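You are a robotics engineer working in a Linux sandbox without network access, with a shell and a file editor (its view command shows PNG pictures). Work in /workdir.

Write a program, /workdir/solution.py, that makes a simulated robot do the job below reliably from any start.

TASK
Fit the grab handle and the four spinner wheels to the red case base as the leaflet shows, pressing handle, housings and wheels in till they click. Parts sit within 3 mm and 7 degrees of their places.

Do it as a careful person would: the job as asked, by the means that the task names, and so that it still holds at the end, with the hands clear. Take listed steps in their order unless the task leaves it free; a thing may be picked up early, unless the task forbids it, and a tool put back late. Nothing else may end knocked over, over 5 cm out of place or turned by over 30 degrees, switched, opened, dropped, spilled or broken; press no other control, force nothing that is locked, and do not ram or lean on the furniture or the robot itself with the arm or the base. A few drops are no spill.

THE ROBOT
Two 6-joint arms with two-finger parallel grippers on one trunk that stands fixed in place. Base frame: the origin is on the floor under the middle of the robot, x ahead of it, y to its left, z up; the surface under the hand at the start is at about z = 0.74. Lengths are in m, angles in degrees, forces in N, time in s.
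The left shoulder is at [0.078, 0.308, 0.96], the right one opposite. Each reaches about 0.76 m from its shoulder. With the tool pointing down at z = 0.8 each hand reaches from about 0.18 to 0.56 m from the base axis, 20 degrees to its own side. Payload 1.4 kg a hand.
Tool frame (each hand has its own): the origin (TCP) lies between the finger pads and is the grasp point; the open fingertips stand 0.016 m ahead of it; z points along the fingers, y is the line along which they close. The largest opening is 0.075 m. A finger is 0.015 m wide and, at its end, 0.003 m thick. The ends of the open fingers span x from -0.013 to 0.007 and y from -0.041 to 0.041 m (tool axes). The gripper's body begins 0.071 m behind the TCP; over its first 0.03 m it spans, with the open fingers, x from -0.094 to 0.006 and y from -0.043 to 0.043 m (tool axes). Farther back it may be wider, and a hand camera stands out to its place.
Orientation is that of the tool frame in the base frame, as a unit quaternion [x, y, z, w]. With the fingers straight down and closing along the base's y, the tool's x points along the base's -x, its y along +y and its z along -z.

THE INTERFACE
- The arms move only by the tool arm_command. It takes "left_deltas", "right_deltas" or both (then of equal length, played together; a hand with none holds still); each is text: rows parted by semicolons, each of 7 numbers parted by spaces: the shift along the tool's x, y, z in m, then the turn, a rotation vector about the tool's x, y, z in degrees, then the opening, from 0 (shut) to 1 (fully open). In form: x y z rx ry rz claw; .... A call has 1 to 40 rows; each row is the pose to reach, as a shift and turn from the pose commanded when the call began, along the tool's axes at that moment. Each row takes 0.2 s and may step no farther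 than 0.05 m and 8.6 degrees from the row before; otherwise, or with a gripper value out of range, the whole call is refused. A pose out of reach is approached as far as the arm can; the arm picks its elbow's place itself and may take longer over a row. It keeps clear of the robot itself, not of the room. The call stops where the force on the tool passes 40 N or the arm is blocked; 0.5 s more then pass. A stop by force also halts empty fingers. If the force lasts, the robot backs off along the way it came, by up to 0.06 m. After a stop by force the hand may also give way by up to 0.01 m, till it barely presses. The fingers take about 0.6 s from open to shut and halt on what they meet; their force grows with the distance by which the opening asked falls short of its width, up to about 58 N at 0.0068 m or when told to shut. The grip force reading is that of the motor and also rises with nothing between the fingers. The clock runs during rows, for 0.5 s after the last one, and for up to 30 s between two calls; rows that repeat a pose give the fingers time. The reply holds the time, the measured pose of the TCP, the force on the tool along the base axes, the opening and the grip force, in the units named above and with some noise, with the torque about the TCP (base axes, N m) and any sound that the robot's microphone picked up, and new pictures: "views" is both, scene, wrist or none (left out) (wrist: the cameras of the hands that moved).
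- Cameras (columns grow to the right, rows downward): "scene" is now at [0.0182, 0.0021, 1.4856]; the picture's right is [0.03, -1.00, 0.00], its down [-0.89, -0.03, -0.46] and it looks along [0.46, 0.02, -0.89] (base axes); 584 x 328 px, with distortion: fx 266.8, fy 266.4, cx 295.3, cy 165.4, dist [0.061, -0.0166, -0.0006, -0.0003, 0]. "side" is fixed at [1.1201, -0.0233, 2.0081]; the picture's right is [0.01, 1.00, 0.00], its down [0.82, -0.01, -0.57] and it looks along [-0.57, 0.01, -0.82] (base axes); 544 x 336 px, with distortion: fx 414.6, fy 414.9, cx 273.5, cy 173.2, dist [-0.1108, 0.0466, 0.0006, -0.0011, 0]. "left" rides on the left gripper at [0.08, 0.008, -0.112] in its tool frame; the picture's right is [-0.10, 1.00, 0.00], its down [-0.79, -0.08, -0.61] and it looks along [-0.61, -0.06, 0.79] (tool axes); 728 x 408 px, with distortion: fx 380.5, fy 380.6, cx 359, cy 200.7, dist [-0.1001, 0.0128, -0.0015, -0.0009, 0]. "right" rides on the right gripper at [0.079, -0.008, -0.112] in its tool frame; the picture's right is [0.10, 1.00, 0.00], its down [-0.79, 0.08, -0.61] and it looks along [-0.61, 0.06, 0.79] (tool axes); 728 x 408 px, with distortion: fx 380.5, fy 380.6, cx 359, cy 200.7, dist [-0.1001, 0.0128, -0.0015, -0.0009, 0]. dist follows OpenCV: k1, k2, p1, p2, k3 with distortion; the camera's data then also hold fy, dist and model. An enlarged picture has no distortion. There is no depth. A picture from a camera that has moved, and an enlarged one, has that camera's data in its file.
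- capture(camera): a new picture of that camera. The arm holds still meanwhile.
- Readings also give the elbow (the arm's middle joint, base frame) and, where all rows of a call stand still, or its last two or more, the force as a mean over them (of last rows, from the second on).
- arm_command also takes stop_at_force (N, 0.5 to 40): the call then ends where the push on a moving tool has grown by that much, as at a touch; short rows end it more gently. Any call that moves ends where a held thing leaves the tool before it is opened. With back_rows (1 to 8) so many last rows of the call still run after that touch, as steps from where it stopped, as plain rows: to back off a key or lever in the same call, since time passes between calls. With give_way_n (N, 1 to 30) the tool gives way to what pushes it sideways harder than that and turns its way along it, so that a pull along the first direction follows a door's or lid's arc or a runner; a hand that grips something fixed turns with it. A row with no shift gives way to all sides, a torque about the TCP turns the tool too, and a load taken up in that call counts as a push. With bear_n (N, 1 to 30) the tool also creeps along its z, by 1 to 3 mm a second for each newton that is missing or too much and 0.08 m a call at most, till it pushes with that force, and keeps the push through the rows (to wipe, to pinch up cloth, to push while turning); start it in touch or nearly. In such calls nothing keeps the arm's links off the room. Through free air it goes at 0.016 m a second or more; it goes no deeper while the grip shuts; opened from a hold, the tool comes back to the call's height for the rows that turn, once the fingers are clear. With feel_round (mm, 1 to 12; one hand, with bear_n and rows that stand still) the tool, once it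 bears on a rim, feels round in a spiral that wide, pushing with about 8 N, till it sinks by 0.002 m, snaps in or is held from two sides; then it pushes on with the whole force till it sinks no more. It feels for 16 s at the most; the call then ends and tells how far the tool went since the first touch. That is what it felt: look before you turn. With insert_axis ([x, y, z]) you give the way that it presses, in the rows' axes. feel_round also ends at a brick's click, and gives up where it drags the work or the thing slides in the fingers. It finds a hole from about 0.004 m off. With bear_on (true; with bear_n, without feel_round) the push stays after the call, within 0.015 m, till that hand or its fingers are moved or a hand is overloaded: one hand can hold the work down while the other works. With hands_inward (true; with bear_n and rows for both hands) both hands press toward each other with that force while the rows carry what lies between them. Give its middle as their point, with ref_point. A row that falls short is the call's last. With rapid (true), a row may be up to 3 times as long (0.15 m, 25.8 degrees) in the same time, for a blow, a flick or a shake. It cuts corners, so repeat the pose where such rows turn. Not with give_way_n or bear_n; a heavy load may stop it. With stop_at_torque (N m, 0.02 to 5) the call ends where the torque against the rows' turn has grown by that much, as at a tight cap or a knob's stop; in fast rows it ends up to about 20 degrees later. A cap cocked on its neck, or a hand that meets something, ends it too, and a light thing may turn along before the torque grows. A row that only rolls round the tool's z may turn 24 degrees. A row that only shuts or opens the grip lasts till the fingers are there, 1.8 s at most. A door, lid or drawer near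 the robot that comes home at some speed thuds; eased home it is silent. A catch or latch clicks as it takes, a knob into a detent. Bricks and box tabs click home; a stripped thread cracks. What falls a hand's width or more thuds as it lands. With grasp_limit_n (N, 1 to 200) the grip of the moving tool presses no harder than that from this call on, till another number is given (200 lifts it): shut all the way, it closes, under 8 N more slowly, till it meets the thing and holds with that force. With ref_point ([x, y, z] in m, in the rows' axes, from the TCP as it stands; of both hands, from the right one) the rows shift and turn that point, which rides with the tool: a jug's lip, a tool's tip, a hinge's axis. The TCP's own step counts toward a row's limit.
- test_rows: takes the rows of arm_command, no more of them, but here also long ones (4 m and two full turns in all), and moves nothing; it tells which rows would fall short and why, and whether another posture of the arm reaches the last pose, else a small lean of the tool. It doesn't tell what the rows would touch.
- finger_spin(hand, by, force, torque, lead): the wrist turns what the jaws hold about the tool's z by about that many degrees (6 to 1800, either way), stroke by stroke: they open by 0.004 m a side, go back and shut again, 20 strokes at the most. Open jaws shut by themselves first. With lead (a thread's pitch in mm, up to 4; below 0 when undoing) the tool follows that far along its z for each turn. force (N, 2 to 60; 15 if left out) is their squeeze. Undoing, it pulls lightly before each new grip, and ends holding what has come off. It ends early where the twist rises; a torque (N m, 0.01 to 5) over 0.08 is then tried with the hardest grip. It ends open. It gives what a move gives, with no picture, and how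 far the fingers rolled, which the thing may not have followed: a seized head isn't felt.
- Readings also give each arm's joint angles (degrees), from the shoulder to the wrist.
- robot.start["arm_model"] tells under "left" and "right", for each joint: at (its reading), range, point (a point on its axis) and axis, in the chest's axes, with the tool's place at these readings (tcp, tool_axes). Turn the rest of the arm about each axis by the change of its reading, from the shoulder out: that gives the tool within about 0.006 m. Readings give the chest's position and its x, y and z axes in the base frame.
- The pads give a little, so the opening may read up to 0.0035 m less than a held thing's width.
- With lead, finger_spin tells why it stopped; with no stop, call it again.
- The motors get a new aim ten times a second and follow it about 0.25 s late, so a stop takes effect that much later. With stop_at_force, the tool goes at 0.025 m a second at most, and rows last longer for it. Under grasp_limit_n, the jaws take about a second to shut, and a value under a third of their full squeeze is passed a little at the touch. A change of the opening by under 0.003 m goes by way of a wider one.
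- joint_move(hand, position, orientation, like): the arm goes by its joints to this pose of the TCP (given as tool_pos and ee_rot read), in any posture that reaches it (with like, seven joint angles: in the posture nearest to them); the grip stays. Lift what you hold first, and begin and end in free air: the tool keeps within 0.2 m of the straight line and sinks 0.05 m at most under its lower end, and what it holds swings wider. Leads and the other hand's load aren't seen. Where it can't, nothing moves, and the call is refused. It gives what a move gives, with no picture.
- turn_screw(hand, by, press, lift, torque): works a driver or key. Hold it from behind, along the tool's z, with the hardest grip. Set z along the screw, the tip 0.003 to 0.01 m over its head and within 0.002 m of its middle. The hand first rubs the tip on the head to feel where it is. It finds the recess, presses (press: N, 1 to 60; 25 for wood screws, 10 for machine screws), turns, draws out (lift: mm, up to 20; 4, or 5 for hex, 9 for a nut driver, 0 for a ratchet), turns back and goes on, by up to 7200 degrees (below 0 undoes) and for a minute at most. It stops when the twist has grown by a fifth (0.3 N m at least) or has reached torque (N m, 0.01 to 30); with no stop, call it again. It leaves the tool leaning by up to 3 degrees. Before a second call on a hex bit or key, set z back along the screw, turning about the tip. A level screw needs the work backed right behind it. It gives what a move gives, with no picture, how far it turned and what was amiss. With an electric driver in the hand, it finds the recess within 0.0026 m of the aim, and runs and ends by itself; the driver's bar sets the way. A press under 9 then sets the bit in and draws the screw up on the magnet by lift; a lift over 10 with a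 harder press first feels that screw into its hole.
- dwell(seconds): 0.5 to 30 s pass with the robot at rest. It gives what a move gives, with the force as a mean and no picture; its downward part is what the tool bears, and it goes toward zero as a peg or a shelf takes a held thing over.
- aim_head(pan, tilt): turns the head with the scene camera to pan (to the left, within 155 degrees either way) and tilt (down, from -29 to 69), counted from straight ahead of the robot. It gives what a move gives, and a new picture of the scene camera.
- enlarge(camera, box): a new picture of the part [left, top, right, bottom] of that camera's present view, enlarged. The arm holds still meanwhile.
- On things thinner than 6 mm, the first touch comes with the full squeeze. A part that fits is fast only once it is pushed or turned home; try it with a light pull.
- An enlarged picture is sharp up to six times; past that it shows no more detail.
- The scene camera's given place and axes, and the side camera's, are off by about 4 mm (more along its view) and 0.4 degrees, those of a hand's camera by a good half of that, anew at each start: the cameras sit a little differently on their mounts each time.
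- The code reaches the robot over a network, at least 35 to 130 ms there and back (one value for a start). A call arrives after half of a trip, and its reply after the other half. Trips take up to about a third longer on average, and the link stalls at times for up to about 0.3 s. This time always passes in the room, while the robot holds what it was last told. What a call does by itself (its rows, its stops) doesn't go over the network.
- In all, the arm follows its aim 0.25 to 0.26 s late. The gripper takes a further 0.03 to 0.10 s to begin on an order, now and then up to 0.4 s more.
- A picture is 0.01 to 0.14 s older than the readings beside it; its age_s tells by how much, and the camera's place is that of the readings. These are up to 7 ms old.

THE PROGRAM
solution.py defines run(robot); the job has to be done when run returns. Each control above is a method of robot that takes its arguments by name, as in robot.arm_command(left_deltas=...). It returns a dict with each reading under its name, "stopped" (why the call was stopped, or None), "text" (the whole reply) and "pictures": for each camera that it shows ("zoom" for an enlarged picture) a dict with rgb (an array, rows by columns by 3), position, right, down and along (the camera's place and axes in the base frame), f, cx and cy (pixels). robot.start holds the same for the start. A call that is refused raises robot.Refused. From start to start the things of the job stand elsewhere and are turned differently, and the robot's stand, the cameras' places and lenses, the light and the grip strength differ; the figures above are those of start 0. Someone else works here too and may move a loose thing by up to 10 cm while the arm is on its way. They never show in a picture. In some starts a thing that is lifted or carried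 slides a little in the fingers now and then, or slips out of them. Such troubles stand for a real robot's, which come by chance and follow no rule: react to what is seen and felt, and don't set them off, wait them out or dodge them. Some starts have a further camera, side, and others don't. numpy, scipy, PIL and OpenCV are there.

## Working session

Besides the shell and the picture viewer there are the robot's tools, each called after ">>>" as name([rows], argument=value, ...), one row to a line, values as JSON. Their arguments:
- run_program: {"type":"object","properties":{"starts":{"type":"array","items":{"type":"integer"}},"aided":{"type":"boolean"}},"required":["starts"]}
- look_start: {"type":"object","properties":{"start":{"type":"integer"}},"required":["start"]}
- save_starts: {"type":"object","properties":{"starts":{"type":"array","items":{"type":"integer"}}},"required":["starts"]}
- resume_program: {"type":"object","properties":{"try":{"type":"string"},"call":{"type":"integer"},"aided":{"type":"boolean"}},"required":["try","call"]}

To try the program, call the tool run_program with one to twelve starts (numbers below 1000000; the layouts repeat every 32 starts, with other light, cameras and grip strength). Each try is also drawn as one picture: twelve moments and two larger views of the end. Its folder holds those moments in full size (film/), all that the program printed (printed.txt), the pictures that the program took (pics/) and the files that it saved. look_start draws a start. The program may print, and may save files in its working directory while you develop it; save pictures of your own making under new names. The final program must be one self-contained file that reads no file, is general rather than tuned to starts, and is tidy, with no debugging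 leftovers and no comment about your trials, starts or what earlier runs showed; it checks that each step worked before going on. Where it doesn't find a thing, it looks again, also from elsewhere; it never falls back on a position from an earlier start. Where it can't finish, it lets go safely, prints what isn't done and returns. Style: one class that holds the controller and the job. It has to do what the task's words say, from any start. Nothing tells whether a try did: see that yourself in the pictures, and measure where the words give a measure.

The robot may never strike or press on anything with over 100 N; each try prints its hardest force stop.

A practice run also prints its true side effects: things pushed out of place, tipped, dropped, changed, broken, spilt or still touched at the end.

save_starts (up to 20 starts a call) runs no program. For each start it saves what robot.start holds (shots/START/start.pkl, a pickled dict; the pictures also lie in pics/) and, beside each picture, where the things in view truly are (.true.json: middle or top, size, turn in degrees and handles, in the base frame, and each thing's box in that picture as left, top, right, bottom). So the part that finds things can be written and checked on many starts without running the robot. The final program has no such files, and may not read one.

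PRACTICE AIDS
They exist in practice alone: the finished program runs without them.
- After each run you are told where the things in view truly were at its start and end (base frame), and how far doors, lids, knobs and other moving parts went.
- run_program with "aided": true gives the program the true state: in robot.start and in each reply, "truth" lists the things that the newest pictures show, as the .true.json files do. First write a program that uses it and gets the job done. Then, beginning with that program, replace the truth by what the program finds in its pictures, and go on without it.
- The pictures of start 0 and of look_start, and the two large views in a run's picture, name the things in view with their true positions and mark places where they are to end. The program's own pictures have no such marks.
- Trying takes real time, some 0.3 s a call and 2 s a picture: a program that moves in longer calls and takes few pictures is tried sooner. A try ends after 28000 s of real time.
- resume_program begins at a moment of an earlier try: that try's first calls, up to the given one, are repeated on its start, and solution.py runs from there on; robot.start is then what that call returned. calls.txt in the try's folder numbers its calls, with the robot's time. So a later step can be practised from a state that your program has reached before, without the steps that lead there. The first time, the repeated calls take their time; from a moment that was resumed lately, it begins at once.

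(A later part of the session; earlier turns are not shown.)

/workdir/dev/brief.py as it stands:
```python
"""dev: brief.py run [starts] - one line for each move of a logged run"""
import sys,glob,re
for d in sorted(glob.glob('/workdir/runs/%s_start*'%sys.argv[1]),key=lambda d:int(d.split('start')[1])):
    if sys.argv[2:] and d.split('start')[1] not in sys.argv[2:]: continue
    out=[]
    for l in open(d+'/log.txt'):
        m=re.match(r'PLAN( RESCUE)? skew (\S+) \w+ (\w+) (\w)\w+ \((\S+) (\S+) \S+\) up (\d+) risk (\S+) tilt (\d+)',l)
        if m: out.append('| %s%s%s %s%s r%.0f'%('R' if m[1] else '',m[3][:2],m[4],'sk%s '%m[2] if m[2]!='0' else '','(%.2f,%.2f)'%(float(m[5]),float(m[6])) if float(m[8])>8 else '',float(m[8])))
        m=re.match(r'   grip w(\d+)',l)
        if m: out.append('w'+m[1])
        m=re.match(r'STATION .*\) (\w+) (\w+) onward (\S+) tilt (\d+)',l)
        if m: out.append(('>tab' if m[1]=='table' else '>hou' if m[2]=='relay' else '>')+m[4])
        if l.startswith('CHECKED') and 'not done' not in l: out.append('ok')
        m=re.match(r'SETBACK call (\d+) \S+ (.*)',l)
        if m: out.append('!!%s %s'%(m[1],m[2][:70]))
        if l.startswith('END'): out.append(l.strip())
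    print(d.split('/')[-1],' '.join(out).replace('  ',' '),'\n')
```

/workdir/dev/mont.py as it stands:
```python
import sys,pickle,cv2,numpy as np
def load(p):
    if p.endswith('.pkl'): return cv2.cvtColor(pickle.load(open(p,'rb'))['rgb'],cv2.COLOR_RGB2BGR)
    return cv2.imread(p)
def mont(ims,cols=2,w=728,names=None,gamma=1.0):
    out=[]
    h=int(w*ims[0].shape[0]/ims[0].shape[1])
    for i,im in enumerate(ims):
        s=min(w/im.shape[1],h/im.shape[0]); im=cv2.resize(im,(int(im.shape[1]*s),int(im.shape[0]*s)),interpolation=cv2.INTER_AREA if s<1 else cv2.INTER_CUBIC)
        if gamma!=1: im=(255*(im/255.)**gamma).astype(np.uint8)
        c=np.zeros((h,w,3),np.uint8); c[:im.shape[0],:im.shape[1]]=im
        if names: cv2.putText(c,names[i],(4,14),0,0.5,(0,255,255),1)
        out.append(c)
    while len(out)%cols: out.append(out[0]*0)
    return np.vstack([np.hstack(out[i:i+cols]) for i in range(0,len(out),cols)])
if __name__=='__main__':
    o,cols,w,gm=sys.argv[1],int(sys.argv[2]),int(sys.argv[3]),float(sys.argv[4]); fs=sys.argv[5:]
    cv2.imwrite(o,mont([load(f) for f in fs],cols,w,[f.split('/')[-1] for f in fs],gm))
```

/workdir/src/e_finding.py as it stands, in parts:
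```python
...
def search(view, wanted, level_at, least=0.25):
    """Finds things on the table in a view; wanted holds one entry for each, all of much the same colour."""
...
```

>>> run_program(starts=[1,2,3,4,5,6,7,8])

```text
start 1: the program ran to its end; ended at 747 s after 628 calls; force stops 0; side effects: none; picture: runs/014_start1/film.png
truly, at the start (base frame, m): red case base middle [0.455, 0.08, 0.767], turned -90.0 degrees; wheel fork middle [0.394, 0.429, 0.754], turned 84.0 degrees; wheel fork middle [0.537, 0.423, 0.756], turned -174.0 degrees; wheel fork middle [0.663, 0.348, 0.754], turned -3.0 degrees; wheel fork middle [0.387, 0.4, 0.754], turned -115.0 degrees; swivel housing middle [0.306, 0.197, 0.754], turned 78.0 degrees; twin wheel middle [0.498, -0.098, 0.765], turned -64.0 degrees; swivel housing middle [0.309, 0.298, 0.754], turned -86.0 degrees; twin wheel middle [0.353, -0.3, 0.765], turned -107.0 degrees; swivel housing middle [0.304, 0.11, 0.754], turned 156.0 degrees; twin wheel middle [0.364, -0.211, 0.765], turned 53.0 degrees; swivel housing middle [0.429, 0.312, 0.754], turned -29.0 degrees; twin wheel middle [0.646, -0.297, 0.765], turned -64.0 degrees; grab handle middle [0.284, -0.264, 0.758], turned -100.0 degrees; wheel stand middle [0.506, -0.195, 0.745], turned -87.0 degrees; fork stand middle [0.55, 0.355, 0.752], turned -90.0 degrees
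truly, at the end (base frame, m): red case base middle [0.453, 0.081, 0.766], turned -91.0 degrees; wheel fork middle [0.515, 0.192, 0.823], turned -91.0 degrees; wheel fork middle [0.402, 0.193, 0.823], turned -91.0 degrees; wheel fork middle [0.513, -0.032, 0.823], turned -90.0 degrees; wheel fork middle [0.399, -0.031, 0.823], turned -91.0 degrees; swivel housing middle [0.395, -0.031, 0.798], turned -90.0 degrees; twin wheel middle [0.41, 0.193, 0.844], turned 89.0 degrees; swivel housing middle [0.397, 0.193, 0.798], turned -91.0 degrees; twin wheel middle [0.407, -0.031, 0.844], turned -91.0 degrees; swivel housing middle [0.511, 0.192, 0.798], turned 0.0 degrees; twin wheel middle [0.524, 0.191, 0.844], turned 89.0 degrees; swivel housing middle [0.509, -0.032, 0.798], turned -1.0 degrees; twin wheel middle [0.521, -0.032, 0.844], turned -90.0 degrees; grab handle middle [0.453, 0.081, 0.803], turned -90.0 degrees; fork stand middle [0.55, 0.355, 0.752], turned -90.0 degrees
Setback: the right arm stopped: stopped in row 6 (right hand): the arm was blocked; the commanded pose is now the measured one
All parts are fitted.

start 2: the program ran to its end; ended at 709 s after 588 calls; force stops 0; side effects: none; picture: runs/014_start2/film.png
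truly, at the start (base frame, m): red case base middle [0.437, -0.068, 0.767], turned -92.0 degrees; wheel fork middle [0.504, 0.281, 0.754], turned 56.0 degrees; wheel fork middle [0.639, 0.206, 0.754], turned -178.0 degrees; wheel fork middle [0.558, 0.363, 0.754], turned -39.0 degrees; wheel fork middle [0.37, 0.17, 0.754], turned -34.0 degrees; swivel housing middle [0.384, 0.241, 0.754], turned 148.0 degrees; twin wheel middle [0.593, -0.413, 0.765], turned -19.0 degrees; swivel housing middle [0.269, 0.19, 0.754], turned -61.0 degrees; twin wheel middle [0.273, -0.486, 0.765], turned 130.0 degrees; swivel housing middle [0.447, 0.378, 0.754], turned -43.0 degrees; twin wheel middle [0.26, -0.308, 0.765], turned 90.0 degrees; swivel housing middle [0.282, 0.03, 0.754], turned 3.0 degrees; twin wheel middle [0.384, -0.266, 0.768], turned 140.0 degrees; grab handle middle [0.437, -0.521, 0.758], turned 52.0 degrees; fork stand middle [0.5, 0.205, 0.752], turned -90.0 degrees; wheel stand middle [0.475, -0.35, 0.745], turned -90.0 degrees
truly, at the end (base frame, m): red case base middle [0.436, -0.067, 0.766], turned -92.0 degrees; wheel fork middle [0.38, -0.177, 0.823], turned -92.0 degrees; wheel fork middle [0.495, -0.181, 0.823], turned -92.0 degrees; wheel fork middle [0.387, 0.046, 0.823], turned -93.0 degrees; wheel fork middle [0.501, 0.043, 0.823], turned -91.0 degrees; swivel housing middle [0.383, 0.047, 0.798], turned -1.0 degrees; twin wheel middle [0.396, 0.046, 0.844], turned 88.0 degrees; swivel housing middle [0.496, 0.043, 0.798], turned -2.0 degrees; twin wheel middle [0.503, -0.181, 0.844], turned 88.0 degrees; swivel housing middle [0.376, -0.177, 0.798], turned -92.0 degrees; twin wheel middle [0.509, 0.043, 0.844], turned 89.0 degrees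; swivel housing middle [0.49, -0.18, 0.798], turned -91.0 degrees; twin wheel middle [0.389, -0.178, 0.844], turned 88.0 degrees; grab handle middle [0.436, -0.067, 0.803], turned 88.0 degrees; wheel stand middle [0.475, -0.35, 0.745], turned -90.0 degrees; fork stand middle [0.5, 0.205, 0.752], turned -90.0 degrees
All parts are fitted.

start 3: the program ran to its end; ended at 996 s after 824 calls; force stops 0; side effects: none; picture: runs/014_start3/film.png
truly, at the start (base frame, m): red case base middle [0.398, -0.012, 0.767], turned 87.0 degrees; wheel fork middle [0.222, 0.149, 0.753], turned -56.0 degrees; wheel fork middle [0.565, 0.299, 0.754], turned 7.0 degrees; wheel fork middle [0.434, 0.344, 0.754], turned 132.0 degrees; wheel fork middle [0.282, 0.429, 0.754], turned 4.0 degrees; swivel housing middle [0.232, 0.08, 0.754], turned 82.0 degrees; twin wheel middle [0.317, -0.231, 0.765], turned -101.0 degrees; swivel housing middle [0.242, 0.287, 0.754], turned 49.0 degrees; twin wheel middle [0.603, -0.328, 0.765], turned 62.0 degrees; swivel housing middle [0.599, 0.352, 0.754], turned 126.0 degrees; twin wheel middle [0.203, -0.047, 0.765], turned -103.0 degrees; swivel housing middle [0.335, 0.302, 0.754], turned 78.0 degrees; twin wheel middle [0.417, -0.449, 0.765], turned 12.0 degrees; grab handle middle [0.253, -0.334, 0.758], turned 164.0 degrees; wheel stand middle [0.425, -0.3, 0.745], turned -90.0 degrees; fork stand middle [0.45, 0.255, 0.752], turned -90.0 degrees
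truly, at the end (base frame, m): red case base middle [0.396, -0.008, 0.766], turned 87.0 degrees; wheel fork middle [0.33, -0.117, 0.823], turned 87.0 degrees; wheel fork middle [0.341, 0.106, 0.823], turned 87.0 degrees; wheel fork middle [0.454, 0.1, 0.823], turned 89.0 degrees; wheel fork middle [0.443, -0.123, 0.823], turned 87.0 degrees; swivel housing middle [0.448, -0.123, 0.798], turned 87.0 degrees; twin wheel middle [0.434, -0.123, 0.844], turned -93.0 degrees; swivel housing middle [0.459, 0.101, 0.798], turned 177.0 degrees; twin wheel middle [0.332, 0.107, 0.844], turned 87.0 degrees; swivel housing middle [0.334, -0.117, 0.798], turned -3.0 degrees; twin wheel middle [0.437, 0.168, 0.765], turned -13.0 degrees; swivel housing middle [0.345, 0.106, 0.798], turned -2.0 degrees; twin wheel middle [0.321, -0.117, 0.844], turned 87.0 degrees; grab handle middle [0.396, -0.008, 0.803], turned -93.0 degrees; wheel stand middle [0.425, -0.3, 0.745], turned -90.0 degrees; fork stand middle [0.45, 0.255, 0.752], turned -90.0 degrees
Setback: the base isn't where it was
Setback: the base isn't where it was
All parts are fitted.

start 4: the program ran to its end; ended at 869 s after 764 calls; force stops 0; side effects: none; picture: runs/014_start4/film.png
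truly, at the start (base frame, m): red case base middle [0.46, 0.012, 0.767], turned -88.0 degrees; wheel fork middle [0.602, 0.375, 0.756], turned 146.0 degrees; wheel fork middle [0.489, 0.266, 0.754], turned 32.0 degrees; wheel fork middle [0.477, 0.496, 0.754], turned 66.0 degrees; wheel fork middle [0.631, 0.125, 0.754], turned -107.0 degrees; swivel housing middle [0.427, 0.315, 0.754], turned 179.0 degrees; twin wheel middle [0.439, -0.345, 0.765], turned 46.0 degrees; swivel housing middle [0.313, 0.428, 0.754], turned -174.0 degrees; twin wheel middle [0.518, -0.44, 0.765], turned 62.0 degrees; swivel housing middle [0.341, 0.255, 0.754], turned 123.0 degrees; twin wheel middle [0.374, -0.232, 0.765], turned 153.0 degrees; swivel housing middle [0.435, 0.418, 0.754], turned -122.0 degrees; twin wheel middle [0.605, -0.038, 0.765], turned -105.0 degrees; grab handle middle [0.306, -0.122, 0.758], turned -81.0 degrees; wheel stand middle [0.525, -0.25, 0.745], turned -90.0 degrees; fork stand middle [0.567, 0.31, 0.752], turned -92.0 degrees
truly, at the end (base frame, m): red case base middle [0.459, 0.012, 0.766], turned -88.0 degrees; wheel fork middle [0.404, 0.122, 0.823], turned -88.0 degrees; wheel fork middle [0.517, 0.126, 0.823], turned -88.0 degrees; wheel fork middle [0.524, -0.098, 0.823], turned -88.0 degrees; wheel fork middle [0.409, -0.101, 0.823], turned -88.0 degrees; swivel housing middle [0.399, 0.123, 0.798], turned -88.0 degrees; twin wheel middle [0.412, 0.123, 0.844], turned 92.0 degrees; swivel housing middle [0.519, -0.098, 0.798], turned 92.0 degrees; twin wheel middle [0.418, -0.101, 0.844], turned 92.0 degrees; swivel housing middle [0.513, 0.126, 0.798], turned 91.0 degrees; twin wheel middle [0.532, -0.098, 0.844], turned 92.0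 degrees; swivel housing middle [0.405, -0.101, 0.798], turned 91.0 degrees; twin wheel middle [0.526, 0.126, 0.844], turned -88.0 degrees; grab handle middle [0.459, 0.012, 0.803], turned -89.0 degrees; wheel stand middle [0.525, -0.25, 0.745], turned -90.0 degrees; fork stand middle [0.569, 0.311, 0.752], turned -92.0 degrees
Setback: the twin wheel isn't where it was
Setback: can't make out the twin wheel in the hand
All parts are fitted.

start 5: the program ran to its end; ended at 847 s after 672 calls; force stops 0; side effects: none; picture: runs/014_start5/film.png
truly, at the start (base frame, m): red case base middle [0.355, -0.07, 0.767], turned -90.0 degrees; wheel fork middle [0.55, 0.142, 0.754], turned 156.0 degrees; wheel fork middle [0.568, 0.269, 0.754], turned 89.0 degrees; wheel fork middle [0.203, 0.207, 0.754], turned 15.0 degrees; wheel fork middle [0.24, 0.112, 0.754], turned -110.0 degrees; swivel housing middle [0.493, 0.339, 0.754], turned 107.0 degrees; twin wheel middle [0.425, -0.481, 0.765], turned 141.0 degrees; swivel housing middle [0.244, 0.284, 0.754], turned -152.0 degrees; twin wheel middle [0.518, -0.201, 0.765], turned 85.0 degrees; swivel housing middle [0.296, 0.134, 0.754], turned -97.0 degrees; twin wheel middle [0.609, -0.384, 0.765], turned 126.0 degrees; swivel housing middle [0.358, 0.377, 0.754], turned 132.0 degrees; twin wheel middle [0.585, -0.458, 0.765], turned -8.0 degrees; grab handle middle [0.267, -0.321, 0.758], turned -94.0 degrees; wheel stand middle [0.425, -0.35, 0.745], turned -90.0 degrees; fork stand middle [0.45, 0.205, 0.752], turned -90.0 degrees
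truly, at the end (base frame, m): red case base middle [0.355, -0.07, 0.766], turned -90.0 degrees; wheel fork middle [0.417, 0.042, 0.823], turned -90.0 degrees; wheel fork middle [0.302, -0.182, 0.823], turned -90.0 degrees; wheel fork middle [0.303, 0.042, 0.823], turned -91.0 degrees; wheel fork middle [0.416, -0.182, 0.823], turned -90.0 degrees; swivel housing middle [0.298, -0.182, 0.798], turned 0.0 degrees; twin wheel middle [0.424, -0.182, 0.844], turned 90.0 degrees; swivel housing middle [0.412, 0.042, 0.798], turned -90.0 degrees; twin wheel middle [0.311, -0.182, 0.844], turned 90.0 degrees; swivel housing middle [0.412, -0.182, 0.798], turned -90.0 degrees; twin wheel middle [0.425, 0.042, 0.844], turned 90.0 degrees; swivel housing middle [0.298, 0.042, 0.798], turned 180.0 degrees; twin wheel middle [0.311, 0.042, 0.844], turned 90.0 degrees; grab handle middle [0.355, -0.07, 0.803], turned -90.0 degrees; wheel stand middle [0.425, -0.35, 0.745], turned -90.0 degrees; fork stand middle [0.45, 0.205, 0.752], turned -90.0 degrees
Setback: can't get at the wheel fork
Setback: can't get at the wheel fork
Setback: can't get at the twin wheel
All parts are fitted.

start 6: the program ran to its end; ended at 1076 s after 734 calls; force stops 0; side effects: none; picture: runs/014_start6/film.png
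truly, at the start (base frame, m): red case base middle [0.521, 0.054, 0.767], turned -91.0 degrees; wheel fork middle [0.544, 0.421, 0.753], turned 136.0 degrees; wheel fork middle [0.665, 0.137, 0.754], turned -14.0 degrees; wheel fork middle [0.394, 0.225, 0.754], turned 173.0 degrees; wheel fork middle [0.614, 0.433, 0.754], turned 77.0 degrees; swivel housing middle [0.363, 0.081, 0.754], turned -121.0 degrees; twin wheel middle [0.644, -0.159, 0.771], turned 0.0 degrees; swivel housing middle [0.369, 0.339, 0.754], turned -98.0 degrees; twin wheel middle [0.593, -0.403, 0.765], turned -9.0 degrees; swivel housing middle [0.454, 0.338, 0.754], turned -59.0 degrees; twin wheel middle [0.659, -0.26, 0.771], turned 13.0 degrees; swivel housing middle [0.407, 0.451, 0.754], turned -172.0 degrees; twin wheel middle [0.38, -0.369, 0.765], turned 14.0 degrees; grab handle middle [0.371, -0.038, 0.758], turned -73.0 degrees; fork stand middle [0.6, 0.305, 0.752], turned -90.0 degrees; wheel stand middle [0.59, -0.208, 0.745], turned -79.0 degrees
truly, at the end (base frame, m): red case base middle [0.521, 0.054, 0.767], turned -92.0 degrees; wheel fork middle [0.471, 0.167, 0.823], turned -92.0 degrees; wheel fork middle [0.673, 0.138, 0.754], turned -4.0 degrees; wheel fork middle [0.585, 0.165, 0.823], turned -88.0 degrees; wheel fork middle [0.579, -0.059, 0.823], turned -91.0 degrees; swivel housing middle [0.581, 0.165, 0.798], turned -92.0 degrees; twin wheel middle [0.644, -0.159, 0.771], turned 0.0 degrees; swivel housing middle [0.467, 0.168, 0.798], turned 179.0 degrees; twin wheel middle [0.593, -0.403, 0.765], turned -9.0 degrees; swivel housing middle [0.461, -0.056, 0.798], turned -92.0 degrees; twin wheel middle [0.659, -0.26, 0.771], turned 13.0 degrees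; swivel housing middle [0.575, -0.059, 0.798], turned 89.0 degrees; twin wheel middle [0.38, -0.369, 0.765], turned 14.0 degrees; grab handle middle [0.521, 0.054, 0.803], turned -92.0 degrees
Setback: can't get at the wheel fork
Setback: no room to grip the wheel fork
Setback: no wheel fork is in sight and within reach
Setback: no room to grip the wheel fork
Setback: no room to grip the wheel fork
Setback: no room to grip the wheel fork
Setback: no room to grip the wheel fork
Setback: no room to grip the wheel fork
Setback: the wheel fork isn't where it was
Setback: no wheel fork is in sight and within reach
Setback: the wheel fork isn't where it was
Setback: no room to grip the wheel fork
Setback: no wheel fork is in sight and within reach
Setback: no room to grip the wheel fork
Setback: no wheel fork is in sight and within reach
Setback: no room to grip the wheel fork
Setback: no wheel fork is in sight and within reach
Setback: no room to grip the wheel fork
Setback: no wheel fork is in sight and within reach
Setback: no room to grip the wheel fork
Setback: no wheel fork is in sight and within reach
Setback: no room to grip the wheel fork
Setback: no room to grip the wheel fork
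Setback: no room to grip the wheel fork
Setback: no room to grip the wheel fork
Setback: no wheel fork is in sight and within reach
Setback: no room to grip the wheel fork
Setback: no room to grip the wheel fork
Setback: no room to grip the wheel fork
Setback: no room to grip the wheel fork
Not fitted: 1 x wheel fork, 4 x twin wheel

start 7: the program ran to its end; ended at 1297 s after 988 calls; force stops 0; side effects: none; picture: runs/014_start7/film.png
truly, at the start (base frame, m): red case base middle [0.405, 0.03, 0.767], turned -90.0 degrees; wheel fork middle [0.549, 0.125, 0.754], turned 93.0 degrees; wheel fork middle [0.577, 0.217, 0.753], turned -134.0 degrees; wheel fork middle [0.228, 0.134, 0.754], turned 92.0 degrees; wheel fork middle [0.497, 0.335, 0.759], turned -122.0 degrees; swivel housing middle [0.284, 0.262, 0.754], turned -49.0 degrees; twin wheel middle [0.338, -0.266, 0.765], turned 53.0 degrees; swivel housing middle [0.26, 0.35, 0.754], turned -95.0 degrees; twin wheel middle [0.565, -0.013, 0.765], turned 154.0 degrees; swivel housing middle [0.366, 0.415, 0.754], turned -113.0 degrees; twin wheel middle [0.455, -0.407, 0.765], turned -23.0 degrees; swivel housing middle [0.379, 0.3, 0.754], turned -151.0 degrees; twin wheel middle [0.29, -0.255, 0.765], turned 150.0 degrees; grab handle middle [0.675, -0.265, 0.758], turned 76.0 degrees; wheel stand middle [0.482, -0.241, 0.745], turned -92.0 degrees; fork stand middle [0.504, 0.318, 0.752], turned -91.0 degrees
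truly, at the end (base frame, m): red case base middle [0.401, 0.033, 0.766], turned -91.0 degrees; wheel fork middle [0.462, -0.08, 0.823], turned -91.0 degrees; wheel fork middle [0.35, 0.145, 0.823], turned -90.0 degrees; wheel fork middle [0.464, 0.145, 0.823], turned -89.0 degrees; wheel fork middle [0.348, -0.079, 0.823], turned -91.0 degrees; swivel housing middle [0.46, 0.144, 0.798], turned -1.0 degrees; twin wheel middle [0.358, 0.145, 0.844], turned 90.0 degrees; swivel housing middle [0.457, -0.08, 0.798], turned 89.0 degrees; twin wheel middle [0.473, 0.145, 0.844], turned 90.0 degrees; swivel housing middle [0.343, -0.079, 0.798], turned 179.0 degrees; twin wheel middle [0.356, -0.079, 0.844], turned -91.0 degrees; swivel housing middle [0.346, 0.145, 0.798], turned 180.0 degrees; twin wheel middle [0.47, -0.08, 0.844], turned -91.0 degrees; grab handle middle [0.401, 0.033, 0.803], turned 89.0 degrees; fork stand middle [0.504, 0.318, 0.752], turned -91.0 degrees; wheel stand middle [0.482, -0.241, 0.745], turned -92.0 degrees
Setback: the wheel fork isn't where it was
Setback: the wheel fork isn't where it was
Setback: the wheel fork didn't go in
Setback: the base isn't where it was
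Setback: the base isn't where it was
Setback: the wheel fork isn't where it was
Setback: the wheel fork isn't where it was
Setback: can't get at the wheel fork
Setback: the wheel fork isn't where it was
Setback: the wheel fork isn't where it was
Setback: can't get at the wheel fork
All parts are fitted.

start 8: the program ran to its end; ended at 1968 s after 1388 calls; force stops 0; side effects: none; picture: runs/014_start8/film.png
truly, at the start (base frame, m): red case base middle [0.405, 0.022, 0.767], turned -89.0 degrees; wheel fork middle [0.365, 0.214, 0.754], turned 173.0 degrees; wheel fork middle [0.544, 0.107, 0.753], turned -146.0 degrees; wheel fork middle [0.529, 0.429, 0.754], turned 58.0 degrees; wheel fork middle [0.338, 0.51, 0.754], turned -35.0 degrees; swivel housing middle [0.253, 0.335, 0.754], turned 106.0 degrees; twin wheel middle [0.635, -0.167, 0.765], turned 85.0 degrees; swivel housing middle [0.384, 0.414, 0.754], turned 174.0 degrees; twin wheel middle [0.312, -0.383, 0.765], turned 42.0 degrees; swivel housing middle [0.298, 0.229, 0.754], turned -85.0 degrees; twin wheel middle [0.319, -0.178, 0.765], turned -59.0 degrees; swivel housing middle [0.368, 0.318, 0.754], turned 74.0 degrees; twin wheel middle [0.321, -0.296, 0.765], turned 10.0 degrees; grab handle middle [0.419, -0.41, 0.758], turned -165.0 degrees; wheel stand middle [0.475, -0.25, 0.745], turned -90.0 degrees; fork stand middle [0.5, 0.305, 0.752], turned -90.0 degrees
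truly, at the end (base frame, m): red case base middle [0.403, 0.024, 0.767], turned -89.0 degrees; wheel fork middle [0.342, 0.13, 0.824], turned 172.0 degrees; wheel fork middle [0.353, -0.09, 0.823], turned -89.0 degrees; wheel fork middle [0.467, -0.087, 0.823], turned -90.0 degrees; wheel fork middle [0.462, 0.137, 0.823], turned -89.0 degrees; swivel housing middle [0.349, -0.089, 0.798], turned 91.0 degrees; twin wheel middle [0.635, -0.167, 0.765], turned 85.0 degrees; swivel housing middle [0.463, -0.087, 0.798], turned -179.0 degrees; twin wheel middle [0.312, -0.383, 0.765], turned 42.0 degrees; swivel housing middle [0.343, 0.134, 0.799], turned -88.0 degrees; twin wheel middle [0.319, -0.178, 0.765], turned -59.0 degrees; swivel housing middle [0.457, 0.137, 0.798], turned 1.0 degrees; twin wheel middle [0.321, -0.296, 0.765], turned 10.0 degrees; grab handle middle [0.403, 0.024, 0.803], turned -89.0 degrees; fork stand middle [0.5, 0.305, 0.752], turned -90.0 degrees; wheel stand middle [0.475, -0.25, 0.745], turned -90.0 degrees
Setback: can't get at the swivel housing
Setback: the wheel fork isn't where it was
Setback: no wheel fork is in sight and within reach
Setback: no wheel fork is in sight and within reach
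Setback: no wheel fork is in sight and within reach
Setback: no wheel fork is in sight and within reach
Setback: no wheel fork is in sight and within reach
Setback: no wheel fork is in sight and within reach
Setback: no wheel fork is in sight and within reach
Setback: no wheel fork is in sight and within reach
Setback: no wheel fork is in sight and within reach
Setback: no wheel fork is in sight and within reach
Setback: no wheel fork is in sight and within reach
Setback: no wheel fork is in sight and within reach
Setback: no wheel fork is in sight and within reach
Setback: no wheel fork is in sight and within reach
Setback: no wheel fork is in sight and within reach
Setback: no wheel fork is in sight and within reach
Setback: no wheel fork is in sight and within reach
Setback: no wheel fork is in sight and within reach
Setback: no wheel fork is in sight and within reach
Setback: no wheel fork is in sight and within reach
Setback: no wheel fork is in sight and within reach
Setback: no wheel fork is in sight and within reach
Setback: no wheel fork is in sight and within reach
Setback: no wheel fork is in sight and within reach
Setback: no wheel fork is in sight and within reach
Setback: no wheel fork is in sight and within reach
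Setback: no wheel fork is in sight and within reach
Setback: no wheel fork is in sight and within reach
Not fitted: 1 x wheel fork, 4 x twin wheel
```

```bash
cd /workdir; sort -k3 -n /tmp/mem.txt | tail -1; python3 dev/brief.py 014 1 3 4 5 7 | cut -c1-1700; python3 dev/brief.py 014 6 8 | cut -c1-1000
```

```text
Mem:            3984        2395        1082          13         743        1589
014_start1 | har r2 w22 >44 ok | hol r3 w54 >14 ok | hol r4 w54 >45 ok | hol r2 w54 >0 ok | hol r3 w54 >15 ok | fol r5 w13 >61 ok | fol r4 w13 >61 ok | fol r5 w13 >hou31 | fol r2 w13 >32 ok | fol (0.65,0.34) r11 w29 >tab30 | fol r1 w13 >45 ok | whr r1 w38 >28 ok | whr r2 w38 >15 ok | whl r1 w38 >29 ok | whr (0.49,-0.10) r9 w12 >59 !!569 the right arm stopped: stopped in row 6 (right hand): the arm was bloc >tab5 | whl r0 w38 >14 ok END clock 747 real 879 cpu 126 

014_start3 | har r8 w22 >0 ok | hol r3 w54 >14 ok | hol r4 w54 >0 ok | hor r3 w54 >0 ok | hol r4 w54 >30 ok | fol r6 w13 >hou32 | fol r2 w24 >15 ok | fol r6 w13 >hou60 | for r0 w13 >15 ok | fol (0.55,0.29) r11 w13 >hou45 | fol r0 w13 >0 | fol r0 w13 >0 ok | fol (0.21,0.17) r23 w24 >tab15 | for (0.30,0.27) r12 w24 >hou58 | for r2 w24 >2 ok | whr r0 w38 >13 ok | whr r1 w38 >43 !!632 the base isn't where it was >4 ok | whr r6 w50 >33 !!756 the base isn't where it was | whr r2 w38 >29 ok END clock 996 real 1126 cpu 169 

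014_start4 | Rwhr (0.60,-0.04) r9 !!35 the twin wheel isn't where it was | Rwhr r2 w38 >tab1 | Rfol r6 w29 >tab40 | hal r0 w22 >15 ok | hol r2 w54 >15 ok | hol r5 w54 >0 ok | hol r6 w54 >30 ok | hol r8 w54 >44 ok | fol r4 w13 >31 ok | fol r5 w13 >60 ok | fol r8 w13 >hou31 | for r1 w13 >29 ok | fol (0.60,0.38) r10 w24 >hou15 | fol r0 w13 >1 | fol r0 w13 >15 ok | whr r0 w38 >28 ok | whr r2 w38 >14 ok | whr r4 w38 >43 ok | whr (0.33,-0.33) r9 w38 >57 !!699 can't make out the twin wheel in the hand >tab1 | whl r1 w38 >14 ok END clock 869 real 1020 cpu 156 

014_start5 | har r0 w22 >1 ok | hol r1 w54 >15 ok | hor r1 w54 >15 ok | hol r1 w54 >0 ok | hol r3 w54 >30 ok | fol r3 w29 >47 ok | for r6 w13 >hou45 | for r0 w13 >2 ok | fol r3 w13 >30 ok | fol (0.20,0.19) r10 w29 !!361 can't get at the wheel fork | fol (0.20,0.19) r10 w29 !!380 can't get at the wheel fork | fol (0.20,0.19) r13 w29 >tab27 | fol (0.49,0.35) r9 w24 >hou61 | fol r0 w13 >0 ok | whr r0 w38 >10 ok | whr r1 w38 >32 ok | whr r3 w38 !!588 can't get at the twin wheel | whr r4 w50 >21 ok | whr r4 w50 >20 ok END clock 847 real 928 cpu 135 

014_start7 | Rfol (0.24,0.13) r9 w29 >tab7 | har sk-35 (0.68,-0.27) r17 w22 >45 ok | hol r1 w54 >0 ok | hol r3 w54 >0 ok | hol r4 w54 >30 ok | hol r3 w54 >15 ok | fol r5 !!254 the wheel fork isn't where it was | fol r4 w13 >hou30 | fol r0 w13 >15 | fol r0 w13 >14 ok | fol (0.56,0.12) r10 !!376 the wheel fork isn't where it was | fol (0.56,0.12) r9 w13 >tab11 | fol r1 w13 >45 ok | fol (0.57,0.20) r18 w10 >tab30 | fol (0.37,0.38) r11 w24 >hou78 !!523 the wheel fork didn't go in >hou78 !!538 the base isn't where it was >hou78 !!558 the base isn't where it was >tab27 | fol r8 !!587 the wheel fork isn't where it was | fol (0.31,0.46) r10 !!601 the wheel fork isn't where it was | fol (0.31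,0.46) r13 w24 !!620 can't get at the wheel fork | fol (0.31,0.46) r13 !!634 the wheel fork isn't where it was | fol (0.31,0.46) r14 !!648 the wheel fork isn't where it was | fol (0.31,0.46) r16 w10 >tab31 | fol r7 w24 >61 ok | fol (0.51,0.33) r22 w10 !!727 can't get at the wheel fork | fol (0.51,0.33) r23 w10 >tab27 | fol (0.29,0.24) r20 w10 >tab2 | for (0.29,0.24) r11 w24 >58 ok | whr r4 w50 >15 ok | whr r2 w38 >14 ok | whl r5 w50 >30 ok | whr r1 w38 >43 ok END clock 1297 real 1445 cpu 298 

014_start6 | Rfol sk20 (0.68,0.13) r45 w29 !!40 can't get at the wheel fork | hal r2 w22 >45 ok | hol r4 w54 >30 ok | hol r5 w54 >0 ok | hol r6 w54 >30 ok | hol r7 w54 >45 ok | fol r2 w13 >45 ok | fol (0.64,0.44) r9 w13 >hou30 | for r2 w13 >43 ok | fol (0.55,0.43) r13 w10 >tab37 | fol r1 w13 >44 ok | fol sk62 (0.69,0.13) r39 !!398 no room to grip the wheel fork !!410 no wheel fork is in sight and within reach | fol sk62 (0.69,0.13) r42 !!418 no room to grip the wheel fork | fol sk62 (0.69,0.13) r46 !!432 no room to grip the wheel fork | fol sk62 (0.69,0.13) r48 !!446 no room to grip the wheel fork | fol sk62 (0.69,0.13) r52 !!460 no room to grip the wheel fork | fol sk62 (0.69,0.13) r54 !!474 no room to grip the wheel fork | fol sk62 (0.69,0.13) r58 w29 !!490 the wheel fork isn't where it was !!502 no wheel fork is in sight and within reach | fol sk62 (0.69,0.13) r60 !!510 the wheel fork isn't where it was | fol sk62 (0.69,0.13) r63 !!524 no room to grip the wheel fork !!536 no wheel f

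014_start8 | har r0 w22 >15 ok | hol r2 w54 !!81 can't get at the swivel housing | hol r3 w54 >15 ok | hol r2 w54 >tab0 | hol r2 w54 >0 ok | hol r4 w54 >30 ok | hol r2 w54 >0 ok | fol r6 w13 >hou59 | fol r0 w13 >13 ok | fol r7 w13 >hou30 | for r0 w13 >15 ok | fol r6 w13 >hou61 | fol r0 !!452 the wheel fork isn't where it was | fol (0.56,0.11) r19 w10 >tab21 | fol (0.29,0.24) r17 w10 >tab20 | for r8 w24 >62 ok !!578 no wheel fork is in sight and within reach !!608 no wheel fork is in sight and within reach !!638 no wheel fork is in sight and within reach !!668 no wheel fork is in sight and within reach !!698 no wheel fork is in sight and within reach !!728 no wheel fork is in sight and within reach !!758 no wheel fork is in sight and within reach !!788 no wheel fork is in sight and within reach !!818 no wheel fork is in sight and within reach !!848 no wheel fork is in sight and within reach !!878 no wheel fork is in sight and within reach !!908 no wheel fork is in sight and within reach
```

```bash
cd /workdir && cat > dev/span.sh <<'E'
#!/bin/sh
# span.sh run_start from to : log lines between two call numbers
awk -v a=$2 -v b=$3 '{ if (match($0,/call [0-9]+/)) c=substr($0,RSTART+5,RLENGTH-5)+0; if (c>=a && c<=b) print }' /workdir/runs/$1/log.txt | sed 's/tool corr//; s/  */ /g; s/\[ /[/g' | cut -c1-${4:-120}
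E
chmod +x dev/span.sh; dev/span.sh 014_start3 738 768
```

```text
 look w183 call 738 right [53 51 61 36 -14 -46]
 held 0.64 n588 [0. 0. 0. -0.3 -0. 0. ]
 base 0.51 n348 [-1.2 0. -1.4 0.2 -0.3 0. ]
 trim 8.1 in 0
 trim 7.9 in 3
 look w184 call 742 right [53 51 61 36 -14 -46]
 held 0.64 n587 [0. 0. 0. -0.4 -0. 0. ]
 base 0.50 n357 [0.4 -0.8 -0.4 0.1 0. 0. ]
 trim 8.1 in 0
 trim 8.3 in 3
 look w185 call 746 right [54 52 61 36 -15 -46]
 held 0.64 n585 [0. 0. 0. -0. -0. -0.]
 base 0.54 n349 [-0.9 1.1 -0.5 0. -0.2 -0. ]
 trim 8.1 in 0
 trim 8.1 in 3
 look w186 call 750 right [54 52 61 37 -16 -46]
 held 0.64 n586 [-0. 0. 0. -0.1 -0. 0. ]
 base 0.51 n359 [0. 0.1 -0. 0.1 0. -0. ]
 off [4.1 -2.4 30.9 -2.3 -0.9 -0.3]
 off [5.9 -4.6 30.8 -3.4 -1.5 -0.5]
 HEARD thud call 754
 opening 57.0 -> 57.0 call 754
 look w187 call 756 right [55 47 59 42 -17 -46]
 base 0.22 n416 [-0. 0. -0. 0. -0. 0.]
 base 0.24 n420 [-0. 0. -0. 0. -0. 0.]
 base 0.25 n418 [-0. 0. -0. 0. -0. 0.]
SETBACK call 756 RuntimeError: the base isn't where it was
 opening 47.4 -> 47.3 call 758
 opening 65.0 -> 64.8 call 762
```

```bash
cd /workdir && dev/span.sh 014_start3 688 737 | grep -v "^ held" | head -60; dev/span.sh 014_start3 622 634; python3 dev/mont.py /tmp/m.png 3 520 1 runs/014_start3/w17[5-9].jpg runs/014_start3/w180.jpg runs/014_start3/w183.jpg runs/014_start3/w186.jpg runs/014_start3/w187.jpg
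```

```text
 look w172 call 688 right [26 35 91 67 10 25]
 base 0.56 n520 [0.1 0. 0.1 -0. -0. -0.1]
 off [0.8 -2.5 12.9 -2.2 -0.7 -0.2]
 off [0.7 -1.6 -0.7 -0.4 -0.1 -0.1]
 press 5
 HEARD snap call 691
 off [0.5 -1.4 -2.3 -0.3 0.1 -0.1]
 opening 45.6 -> 45.8 call 693
 look w173 call 695 right [25 36 83 77 10 24]
 base 0.57 n611 [0. 0.5 0.1 -0. -0.1 -0.1]
 part 0.51 n384 [0.3 -1.3 -1.2 0.1 -0.4 0.1]
CHECKED twin wheel done
SURVEY s174 call 705 clock 860 real 996 cpu 156 (+1.4) missing [] ba0.52 le0.78 st0.68 st0.63 wh0.45 wh0.45
PLAN skew 0 twin wheel right (0.193 -0.041 0.765) up 11 risk 6.0 tilt 30 cpu 0.3
 look w175 call 707 right [44 23 113 47 33 -33]
 part 0.60 n421 [-4.1 0.9 -2. 0.8 0.1 0.2]
 grip w50.0 open 56.0 tilt 30 [-11.7 1.5 5.6]
 look w176 call 709 right [44 30 117 35 32 -33]
 part 0.65 n509 [0.3 -1. -0.2 0.1 -0. -0.1]
 trim 1.4 in 2
 opening 0.0 -> 49.2 call 713
 look w177 call 716 right [46 25 116 39 32 -30]
STATION (0.436 0.108 0.844) seat final onward 0.0 tilt 33 call 716
 look w178 call 718 right [53 51 48 52 -12 -46]
 base 0.52 n472 [0.9 2.4 0.7 -0.9 0.7 -0.4]
 look w179 call 720 right [53 51 58 42 -13 -46]
 base 0.51 n375 [2.2 1.2 1.1 -0.2 0.3 0.2]
 trim 1.9 in 3
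 look w180 call 725 right [53 51 60 39 -13 -46]
 base 0.52 n341 [-0.6 -1. -0.4 -0. -0.3 0.1]
 trim 1.7 in 0
 trim 1.7 in 3
 look w181 call 729 right [53 51 61 39 -13 -46]
 base 0.53 n345 [0.2 0.2 -0.3 -0. -0.1 0. ]
 trim 1.9 in 0
 trim 1.0 in 2
 look w182 call 732 right [53 51 60 39 -13 -46]
 base 0.54 n341 [0.2 0.1 0.1 -0. -0.1 0.1]
 trim 1.1 in 0
 off [0. 0.1 32.4 -0.5 -0.7 0.5]
 HEARD snap call 735
 trim 7.7 in 3
 look w157 call 622 right [51 52 54 48 -30 43]
 held 0.51 n426 [0. 0. 0.1 -0.2 -0. 0.1]
 base 0.54 n417 [1.1 1.6 -0.4 -0.2 -0.4 -0.5]
 trim 1.0 in 0
 look w158 call 624 right [51 52 56 45 -30 43]
 held 0.52 n423 [-0. 0. 0. -0.7 0. -0. ]
 base 0.53 n608 [0.1 0.1 0.2 -0. -0.2 -0. ]
 trim 1.0 in 0
 off [-0.2 -0.8 34.5 -0.7 -0.2 0.2]
 trim 1.7 in 3
 look w159 call 630 right [51 53 60 41 -29 43]
 held 0.50 n471 [-0.1 0.1 0. -0.4 0.1 -0.1]
 base 0.40 n563 [0. 0. 0. -0. 0. 0.]
 base 0.42 n565 [-0.1 -0.4 0.9 -0.8 0.1 -0.6]
 trim 2.2 in 0
 trim 1.2 in 1
 look w160 call 632 right [51 53 60 41 -29 43]
 held 0.50 n405 [0.1 -0.1 -0. 0.8 -0. 0.2]
 base 0.41 n587 [0. -0. 0. 0. 0. 0.]
 base 0.41 n578 [0. -0. 0. 0. 0. 0.]
 base 0.41 n585 [0. -0. 0. 0. 0. 0.]
SETBACK call 632 RuntimeError: the base isn't where it was
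 opening 39.9 -> 39.4 call 634
```

View /tmp/m.png

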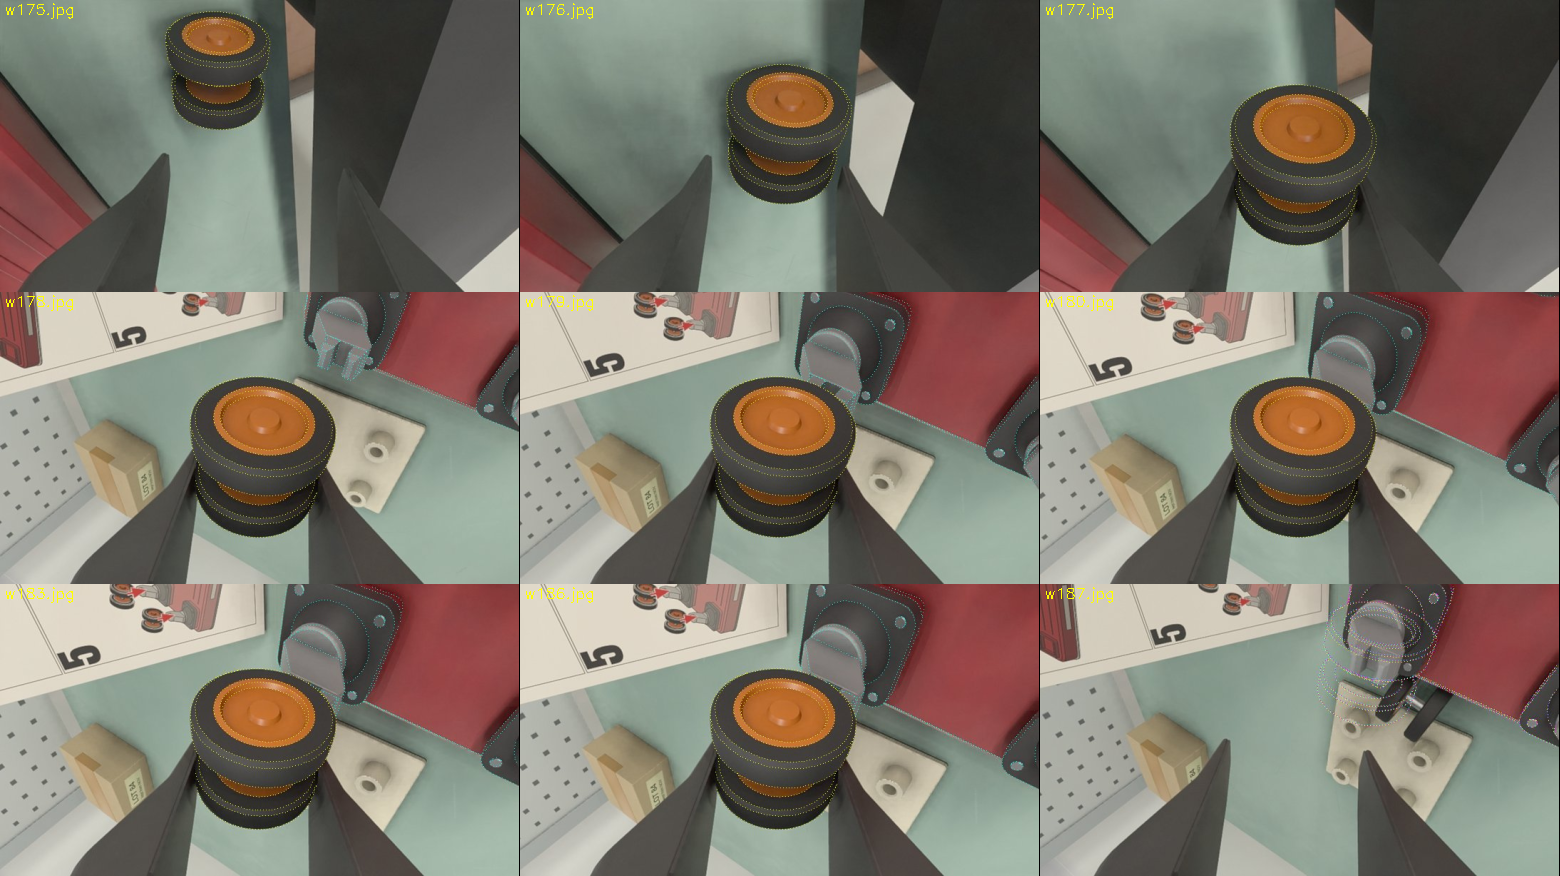

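```bash
cd /workdir && cat > dev/snaps.py <<'E'
import sys,glob,re
for d in sorted(glob.glob('/workdir/runs/%s_start*'%sys.argv[1])):
    L=open(d+'/log.txt').read().split('\n'); kind=None; out=[]; force=0
    for i,l in enumerate(L):
        if l.startswith('PLAN'): kind=re.search(r'(handle|housing|fork|wheel) (left|right)',l)[1][:2]; force=0
        if l.startswith('   press'): force=l.split()[1]
        if 'HEARD' in l:
            nxt=next((x for x in L[i+1:i+3] if x.startswith('   off')),None)
            z=re.findall(r'-?\d+\.\d*',nxt)[2] if nxt else '?'
            out.append('%s:%s F%s z%s'%(kind,l.split()[1] if 'snap' not in l else '',force,z)+('@'+l.split()[-1] if z=='?' or abs(float(z))>3 else ''))
    print(d.split('/')[-1],', '.join(out))
E
python3 dev/snaps.py 014; dev/span.sh 014_start8 100 135 | grep -v "^ held" | tail -32
```

```text
014_start1 ha: F5 z-0.7, ho: F5 z-1.5, ho: F5 z-1.2, ho: F5 z-0.5, ho: F10 z-1.6, wh: F0 z-0.7, wh: F0 z-0.3, wh: F5 z-1.1, wh:pop F16 z?@569, wh: F0 z-1.3
014_start2 ha: F5 z-0.8, ho: F5 z-1.4, ho: F10 z-3.7@123, ho: F0 z-0.4, ho: F5 z-2.7, wh: F0 z-0.6, wh: F5 z-2.4, wh: F5 z-2.7, wh: F0 z-0.6
014_start3 ha: F5 z-0.3, ho: F5 z-1., ho: F5 z-0.2, ho: F0 z-0.2, ho: F5 z-1.3, fo:pop F0 z?@266, wh: F0 z-0.6, wh: F5 z-2.3, wh: F0 z?@735, wh:thud F0 z?@754, wh: F5 z-1.
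014_start4 ha: F5 z-1.5, ho: F5 z-1.1, ho: F5 z-0.9, ho: F5 z-1.6, ho: F5 z-1.9, wh: F0 z-0.3, wh: F0 z-1.1, wh: F5 z-2.2, wh: F5 z-1.8
014_start5 ha: F5 z-0.6, ho: F5 z-0.8, ho: F5 z-0.9, ho: F5 z-0.8, ho: F5 z-2.4, fo:thud, F0 z?@414, wh: F5 z-1.9, wh: F5 z-2., wh: F0 z-1.2, wh: F0 z-1.
014_start6 ha: F5 z-0.5, ho: F10 z-2.7, ho: F5 z-1., ho: F5 z-1.2, ho: F10 z-3.9@226
014_start7 ha: F5 z-0.8, ho: F5 z-1.9, ho: F5 z-1.5, ho: F5 z-1.9, ho: F5 z-2.1, wh: F5 z-2.4, wh: F0 z-0.2, wh: F0 z-1.4, wh: F5 z-2.
014_start8 ha: F5 z-0.5, ho: F5 z-2.2, ho: F5 z-0.6, ho: F5 z-2.4, ho: F5 z-0.5, fo:pop F0 z?@504
 opening 0.0 -> 53.1 call 100
 look w024 call 103 left [13 -4 150 32 -16 86]
STATION (0.353 -0.087 0.793) seat final onward 2.3 tilt 15 call 103
 look w025 call 105 left [-53 47 65 54 -10 34]
 base 0.54 n827 [1. 2.4 0.7 0.2 0.4 0.2]
 look w026 call 107 left [-53 48 70 47 -10 34]
 base 0.53 n721 [0.4 0.1 0.5 -0.1 -0.2 0. ]
 trim 4.3 in 3
 look w027 call 112 left [-53 49 71 44 -10 33]
 base 0.56 n682 [-0.2 0.2 0.5 0.1 -0.1 -0.1]
 trim 4.8 in 0
 trim 2.4 in 3
 look w028 call 116 left [-54 49 71 45 -10 34]
 base 0.55 n618 [0.3 0.2 0.3 -0. 0. 0. ]
 trim 2.6 in 0
 trim 2.4 in 3
 look w029 call 120 left [-54 49 71 45 -10 33]
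 base 0.56 n624 [-0. 0.1 0. 0. -0. -0. ]
 trim 2.5 in 0
 trim 2.3 in 3
 look w030 call 124 left [-54 49 72 45 -10 34]
 base 0.54 n619 [-0. 0.3 0. -0. -0. 0.1]
 off [-0.3 -0.1 8.5 0.1 -0.3 -0.2]
 off [0.5 0.4 -0.4 0.2 -0.3 -0. ]
 press 5
 HEARD snap call 127
 off [-0. -0.3 -2.2 0.1 -0.3 -0.1]
 opening 61.0 -> 61.2 call 129
 look w031 call 131 left [-53 45 70 50 -10 34]
 base 0.56 n704 [-0. -0.5 0.4 -0.3 0.2 0.2]
 part 0.63 n347 [-0.3 -0. -0.3 -0. 0.1 -0. ]
CHECKED swivel housing done
```

```bash
cd /workdir && dev/span.sh 014_start3 250 272 | cut -c1-100; echo; dev/span.sh 014_start8 440 452;echo; dev/span.sh 014_start8 494 508; echo; dev/span.sh 014_start1 558 570 | grep -v held; echo;  dev/span.sh 014_start5 408 418; grep -h HEARD runs/014*/log.txt | sed 's/call.*//' | sort | uniq -c
```

```text
 look w062 call 251 left [-10 41 80 61 -29 -98]
 base 0.60 n599 [-0.4 -0.1 0.1 -0. 0. -0. ]
 part 0.49 n197 [0. 0.3 1.6 0.5 0.2 -0.1]
CHECKED wheel fork not done
SURVEY s063 call 259 clock 312 real 356 cpu 48 (+1.4) missing [] ba0.53 le0.78 st0.68 st0.62 wh0.47 
PLAN skew 0 wheel fork left (0.450 0.104 0.812) up 0 risk 2.0 tilt 15 cpu 0.9
 look w064 call 261 left [-28 41 59 71 6 -24]
 base 0.52 n702 [-1.2 0. 0.2 0.2 0.1 -0.1]
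 part 0.47 n197 [0.8 -0.1 1.1 -0.3 0.2 0.6]
 grip w24.6 open 38.6 tilt 15 [3.1 11.6 44.1]
 look w065 call 263 left [-28 41 70 60 7 -25]
 part 0.53 n196 [-2. -0.3 -3.5 -0.7 -1.3 -0.2]
 trim 0.9 in 0
 opening 0.0 -> 22.7 call 265
 HEARD pop call 266
 look w066 call 268 left [-28 45 59 69 6 -24]
 held 0.53 n222 [-0.4 3.5 -2.5 7.2 1.5 0.9]
STATION (0.450 0.104 0.812) seat final onward 0.0 tilt 15 call 268
 look w067 call 270 left [-28 35 72 67 -10 66]
 held 0.51 n213 [0.2 0.2 0.7 0.3 0.4 -0.9]
 base 0.56 n476 [-1. 1.5 -0.2 0.4 0. 0.2]
 look w068 call 272 left [-28 35 79 59 -9 65]
 held 0.49 n213 [0.2 0. 0.1 0.1 -0.3 -0.4]
 base 0.55 n477 [-0.3 0.4 0.3 0.2 -0. 0.1]
 trim 0.8 in 0

 look w109 call 441 left [4 40 110 58 -59 -58]
 base 0.52 n557 [-0.2 -0. 0.6 -0. -0.3 0.2]
 part 0.50 n186 [-0.5 -1. 0.3 -1.5 0.6 0.3]
CHECKED wheel fork not done
SURVEY s110 call 449 clock 514 real 594 cpu 83 (+2.1) missing [] ba0.50 le0.74 st0.68 st0.66 wh0.47 wh0.44 wh0.40 wh0.40
PLAN skew 0 wheel fork left (0.348 0.139 0.812) up 0 risk 0.1 tilt 0 cpu 0.7
 look w111 call 452 left [-38 17 100 61 -3 64]
 base 0.52 n541 [0.7 0.7 -0.1 0. 0.1 -0.1]
 part 0.39 n199 [-0.3 -1.7 2.6 -0.7 -0.2 -0.9]
SETBACK call 452 RuntimeError: the wheel fork isn't where it was

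 look w118 call 494 left [-13 10 126 56 -13 103]
 part 0.47 n161 [-2.1 1.2 -0.9 -0.3 1.7 -5.7]
 grip w10.0 open 24.0 tilt 21 [8.4 -2.2 -17. ]
 look w119 call 496 left [-13 23 124 49 -13 103]
 part 0.43 n126 [-0.6 0.4 -0.5 -0.3 -0.2 0.5]
 trim 1.4 in 2
 opening 0.0 -> 8.5 call 500
 look w120 call 503 left [-14 17 125 55 -12 102]
 held 0.62 n50 [0.7 1.2 0.5 -0.2 0.7 -0.4]
STATION (0.263 -0.111 0.755) table relay onward 13.9 tilt 20 call 503
 HEARD pop call 504
 look w121 call 505 left [-58 49 73 50 -21 24]
 held 0.56 n48 [-0.2 0. 0.4 0.3 -0.1 -0.1]

 look w140 call 560 right [64 57 51 38 -51 50]
 base 0.45 n454 [-0.1 -0.1 -0. 0.1 -0. 0. ]
 trim 10.1 in 0
 trim 10.2 in 3
 look w141 call 564 right [64 57 51 38 -51 50]
 base 0.43 n453 [0.2 0.1 -0.1 0. -0.1 -0. ]
 off [-4.9 6.2 31.2 3.7 2.5 -0.8]
 off [-6.7 8.1 30.2 3.7 2.7 -1.1]
 press 5
 off [-6.4 8. 30. 3.7 2.3 -1.1]
 press 10
 off [-4.7 7.7 27.7 3.6 1.5 -0.8]
 press 16
 HEARD pop call 569
 STOPPED stopped in row 6 (right hand): the arm was blocked; the commanded pose is now the measured one call 569
SETBACK call 569 RuntimeError: the right arm stopped: stopped in row 6 (right hand): the arm was blocked; the commanded 

 HEARD thud, thud call 414
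 opening 36.2 -> 36.3 call 414
      3    HEARD pop 
     63    HEARD snap 
      1    HEARD snap, snap 
      1    HEARD thud 
      1    HEARD thud, thud 
```

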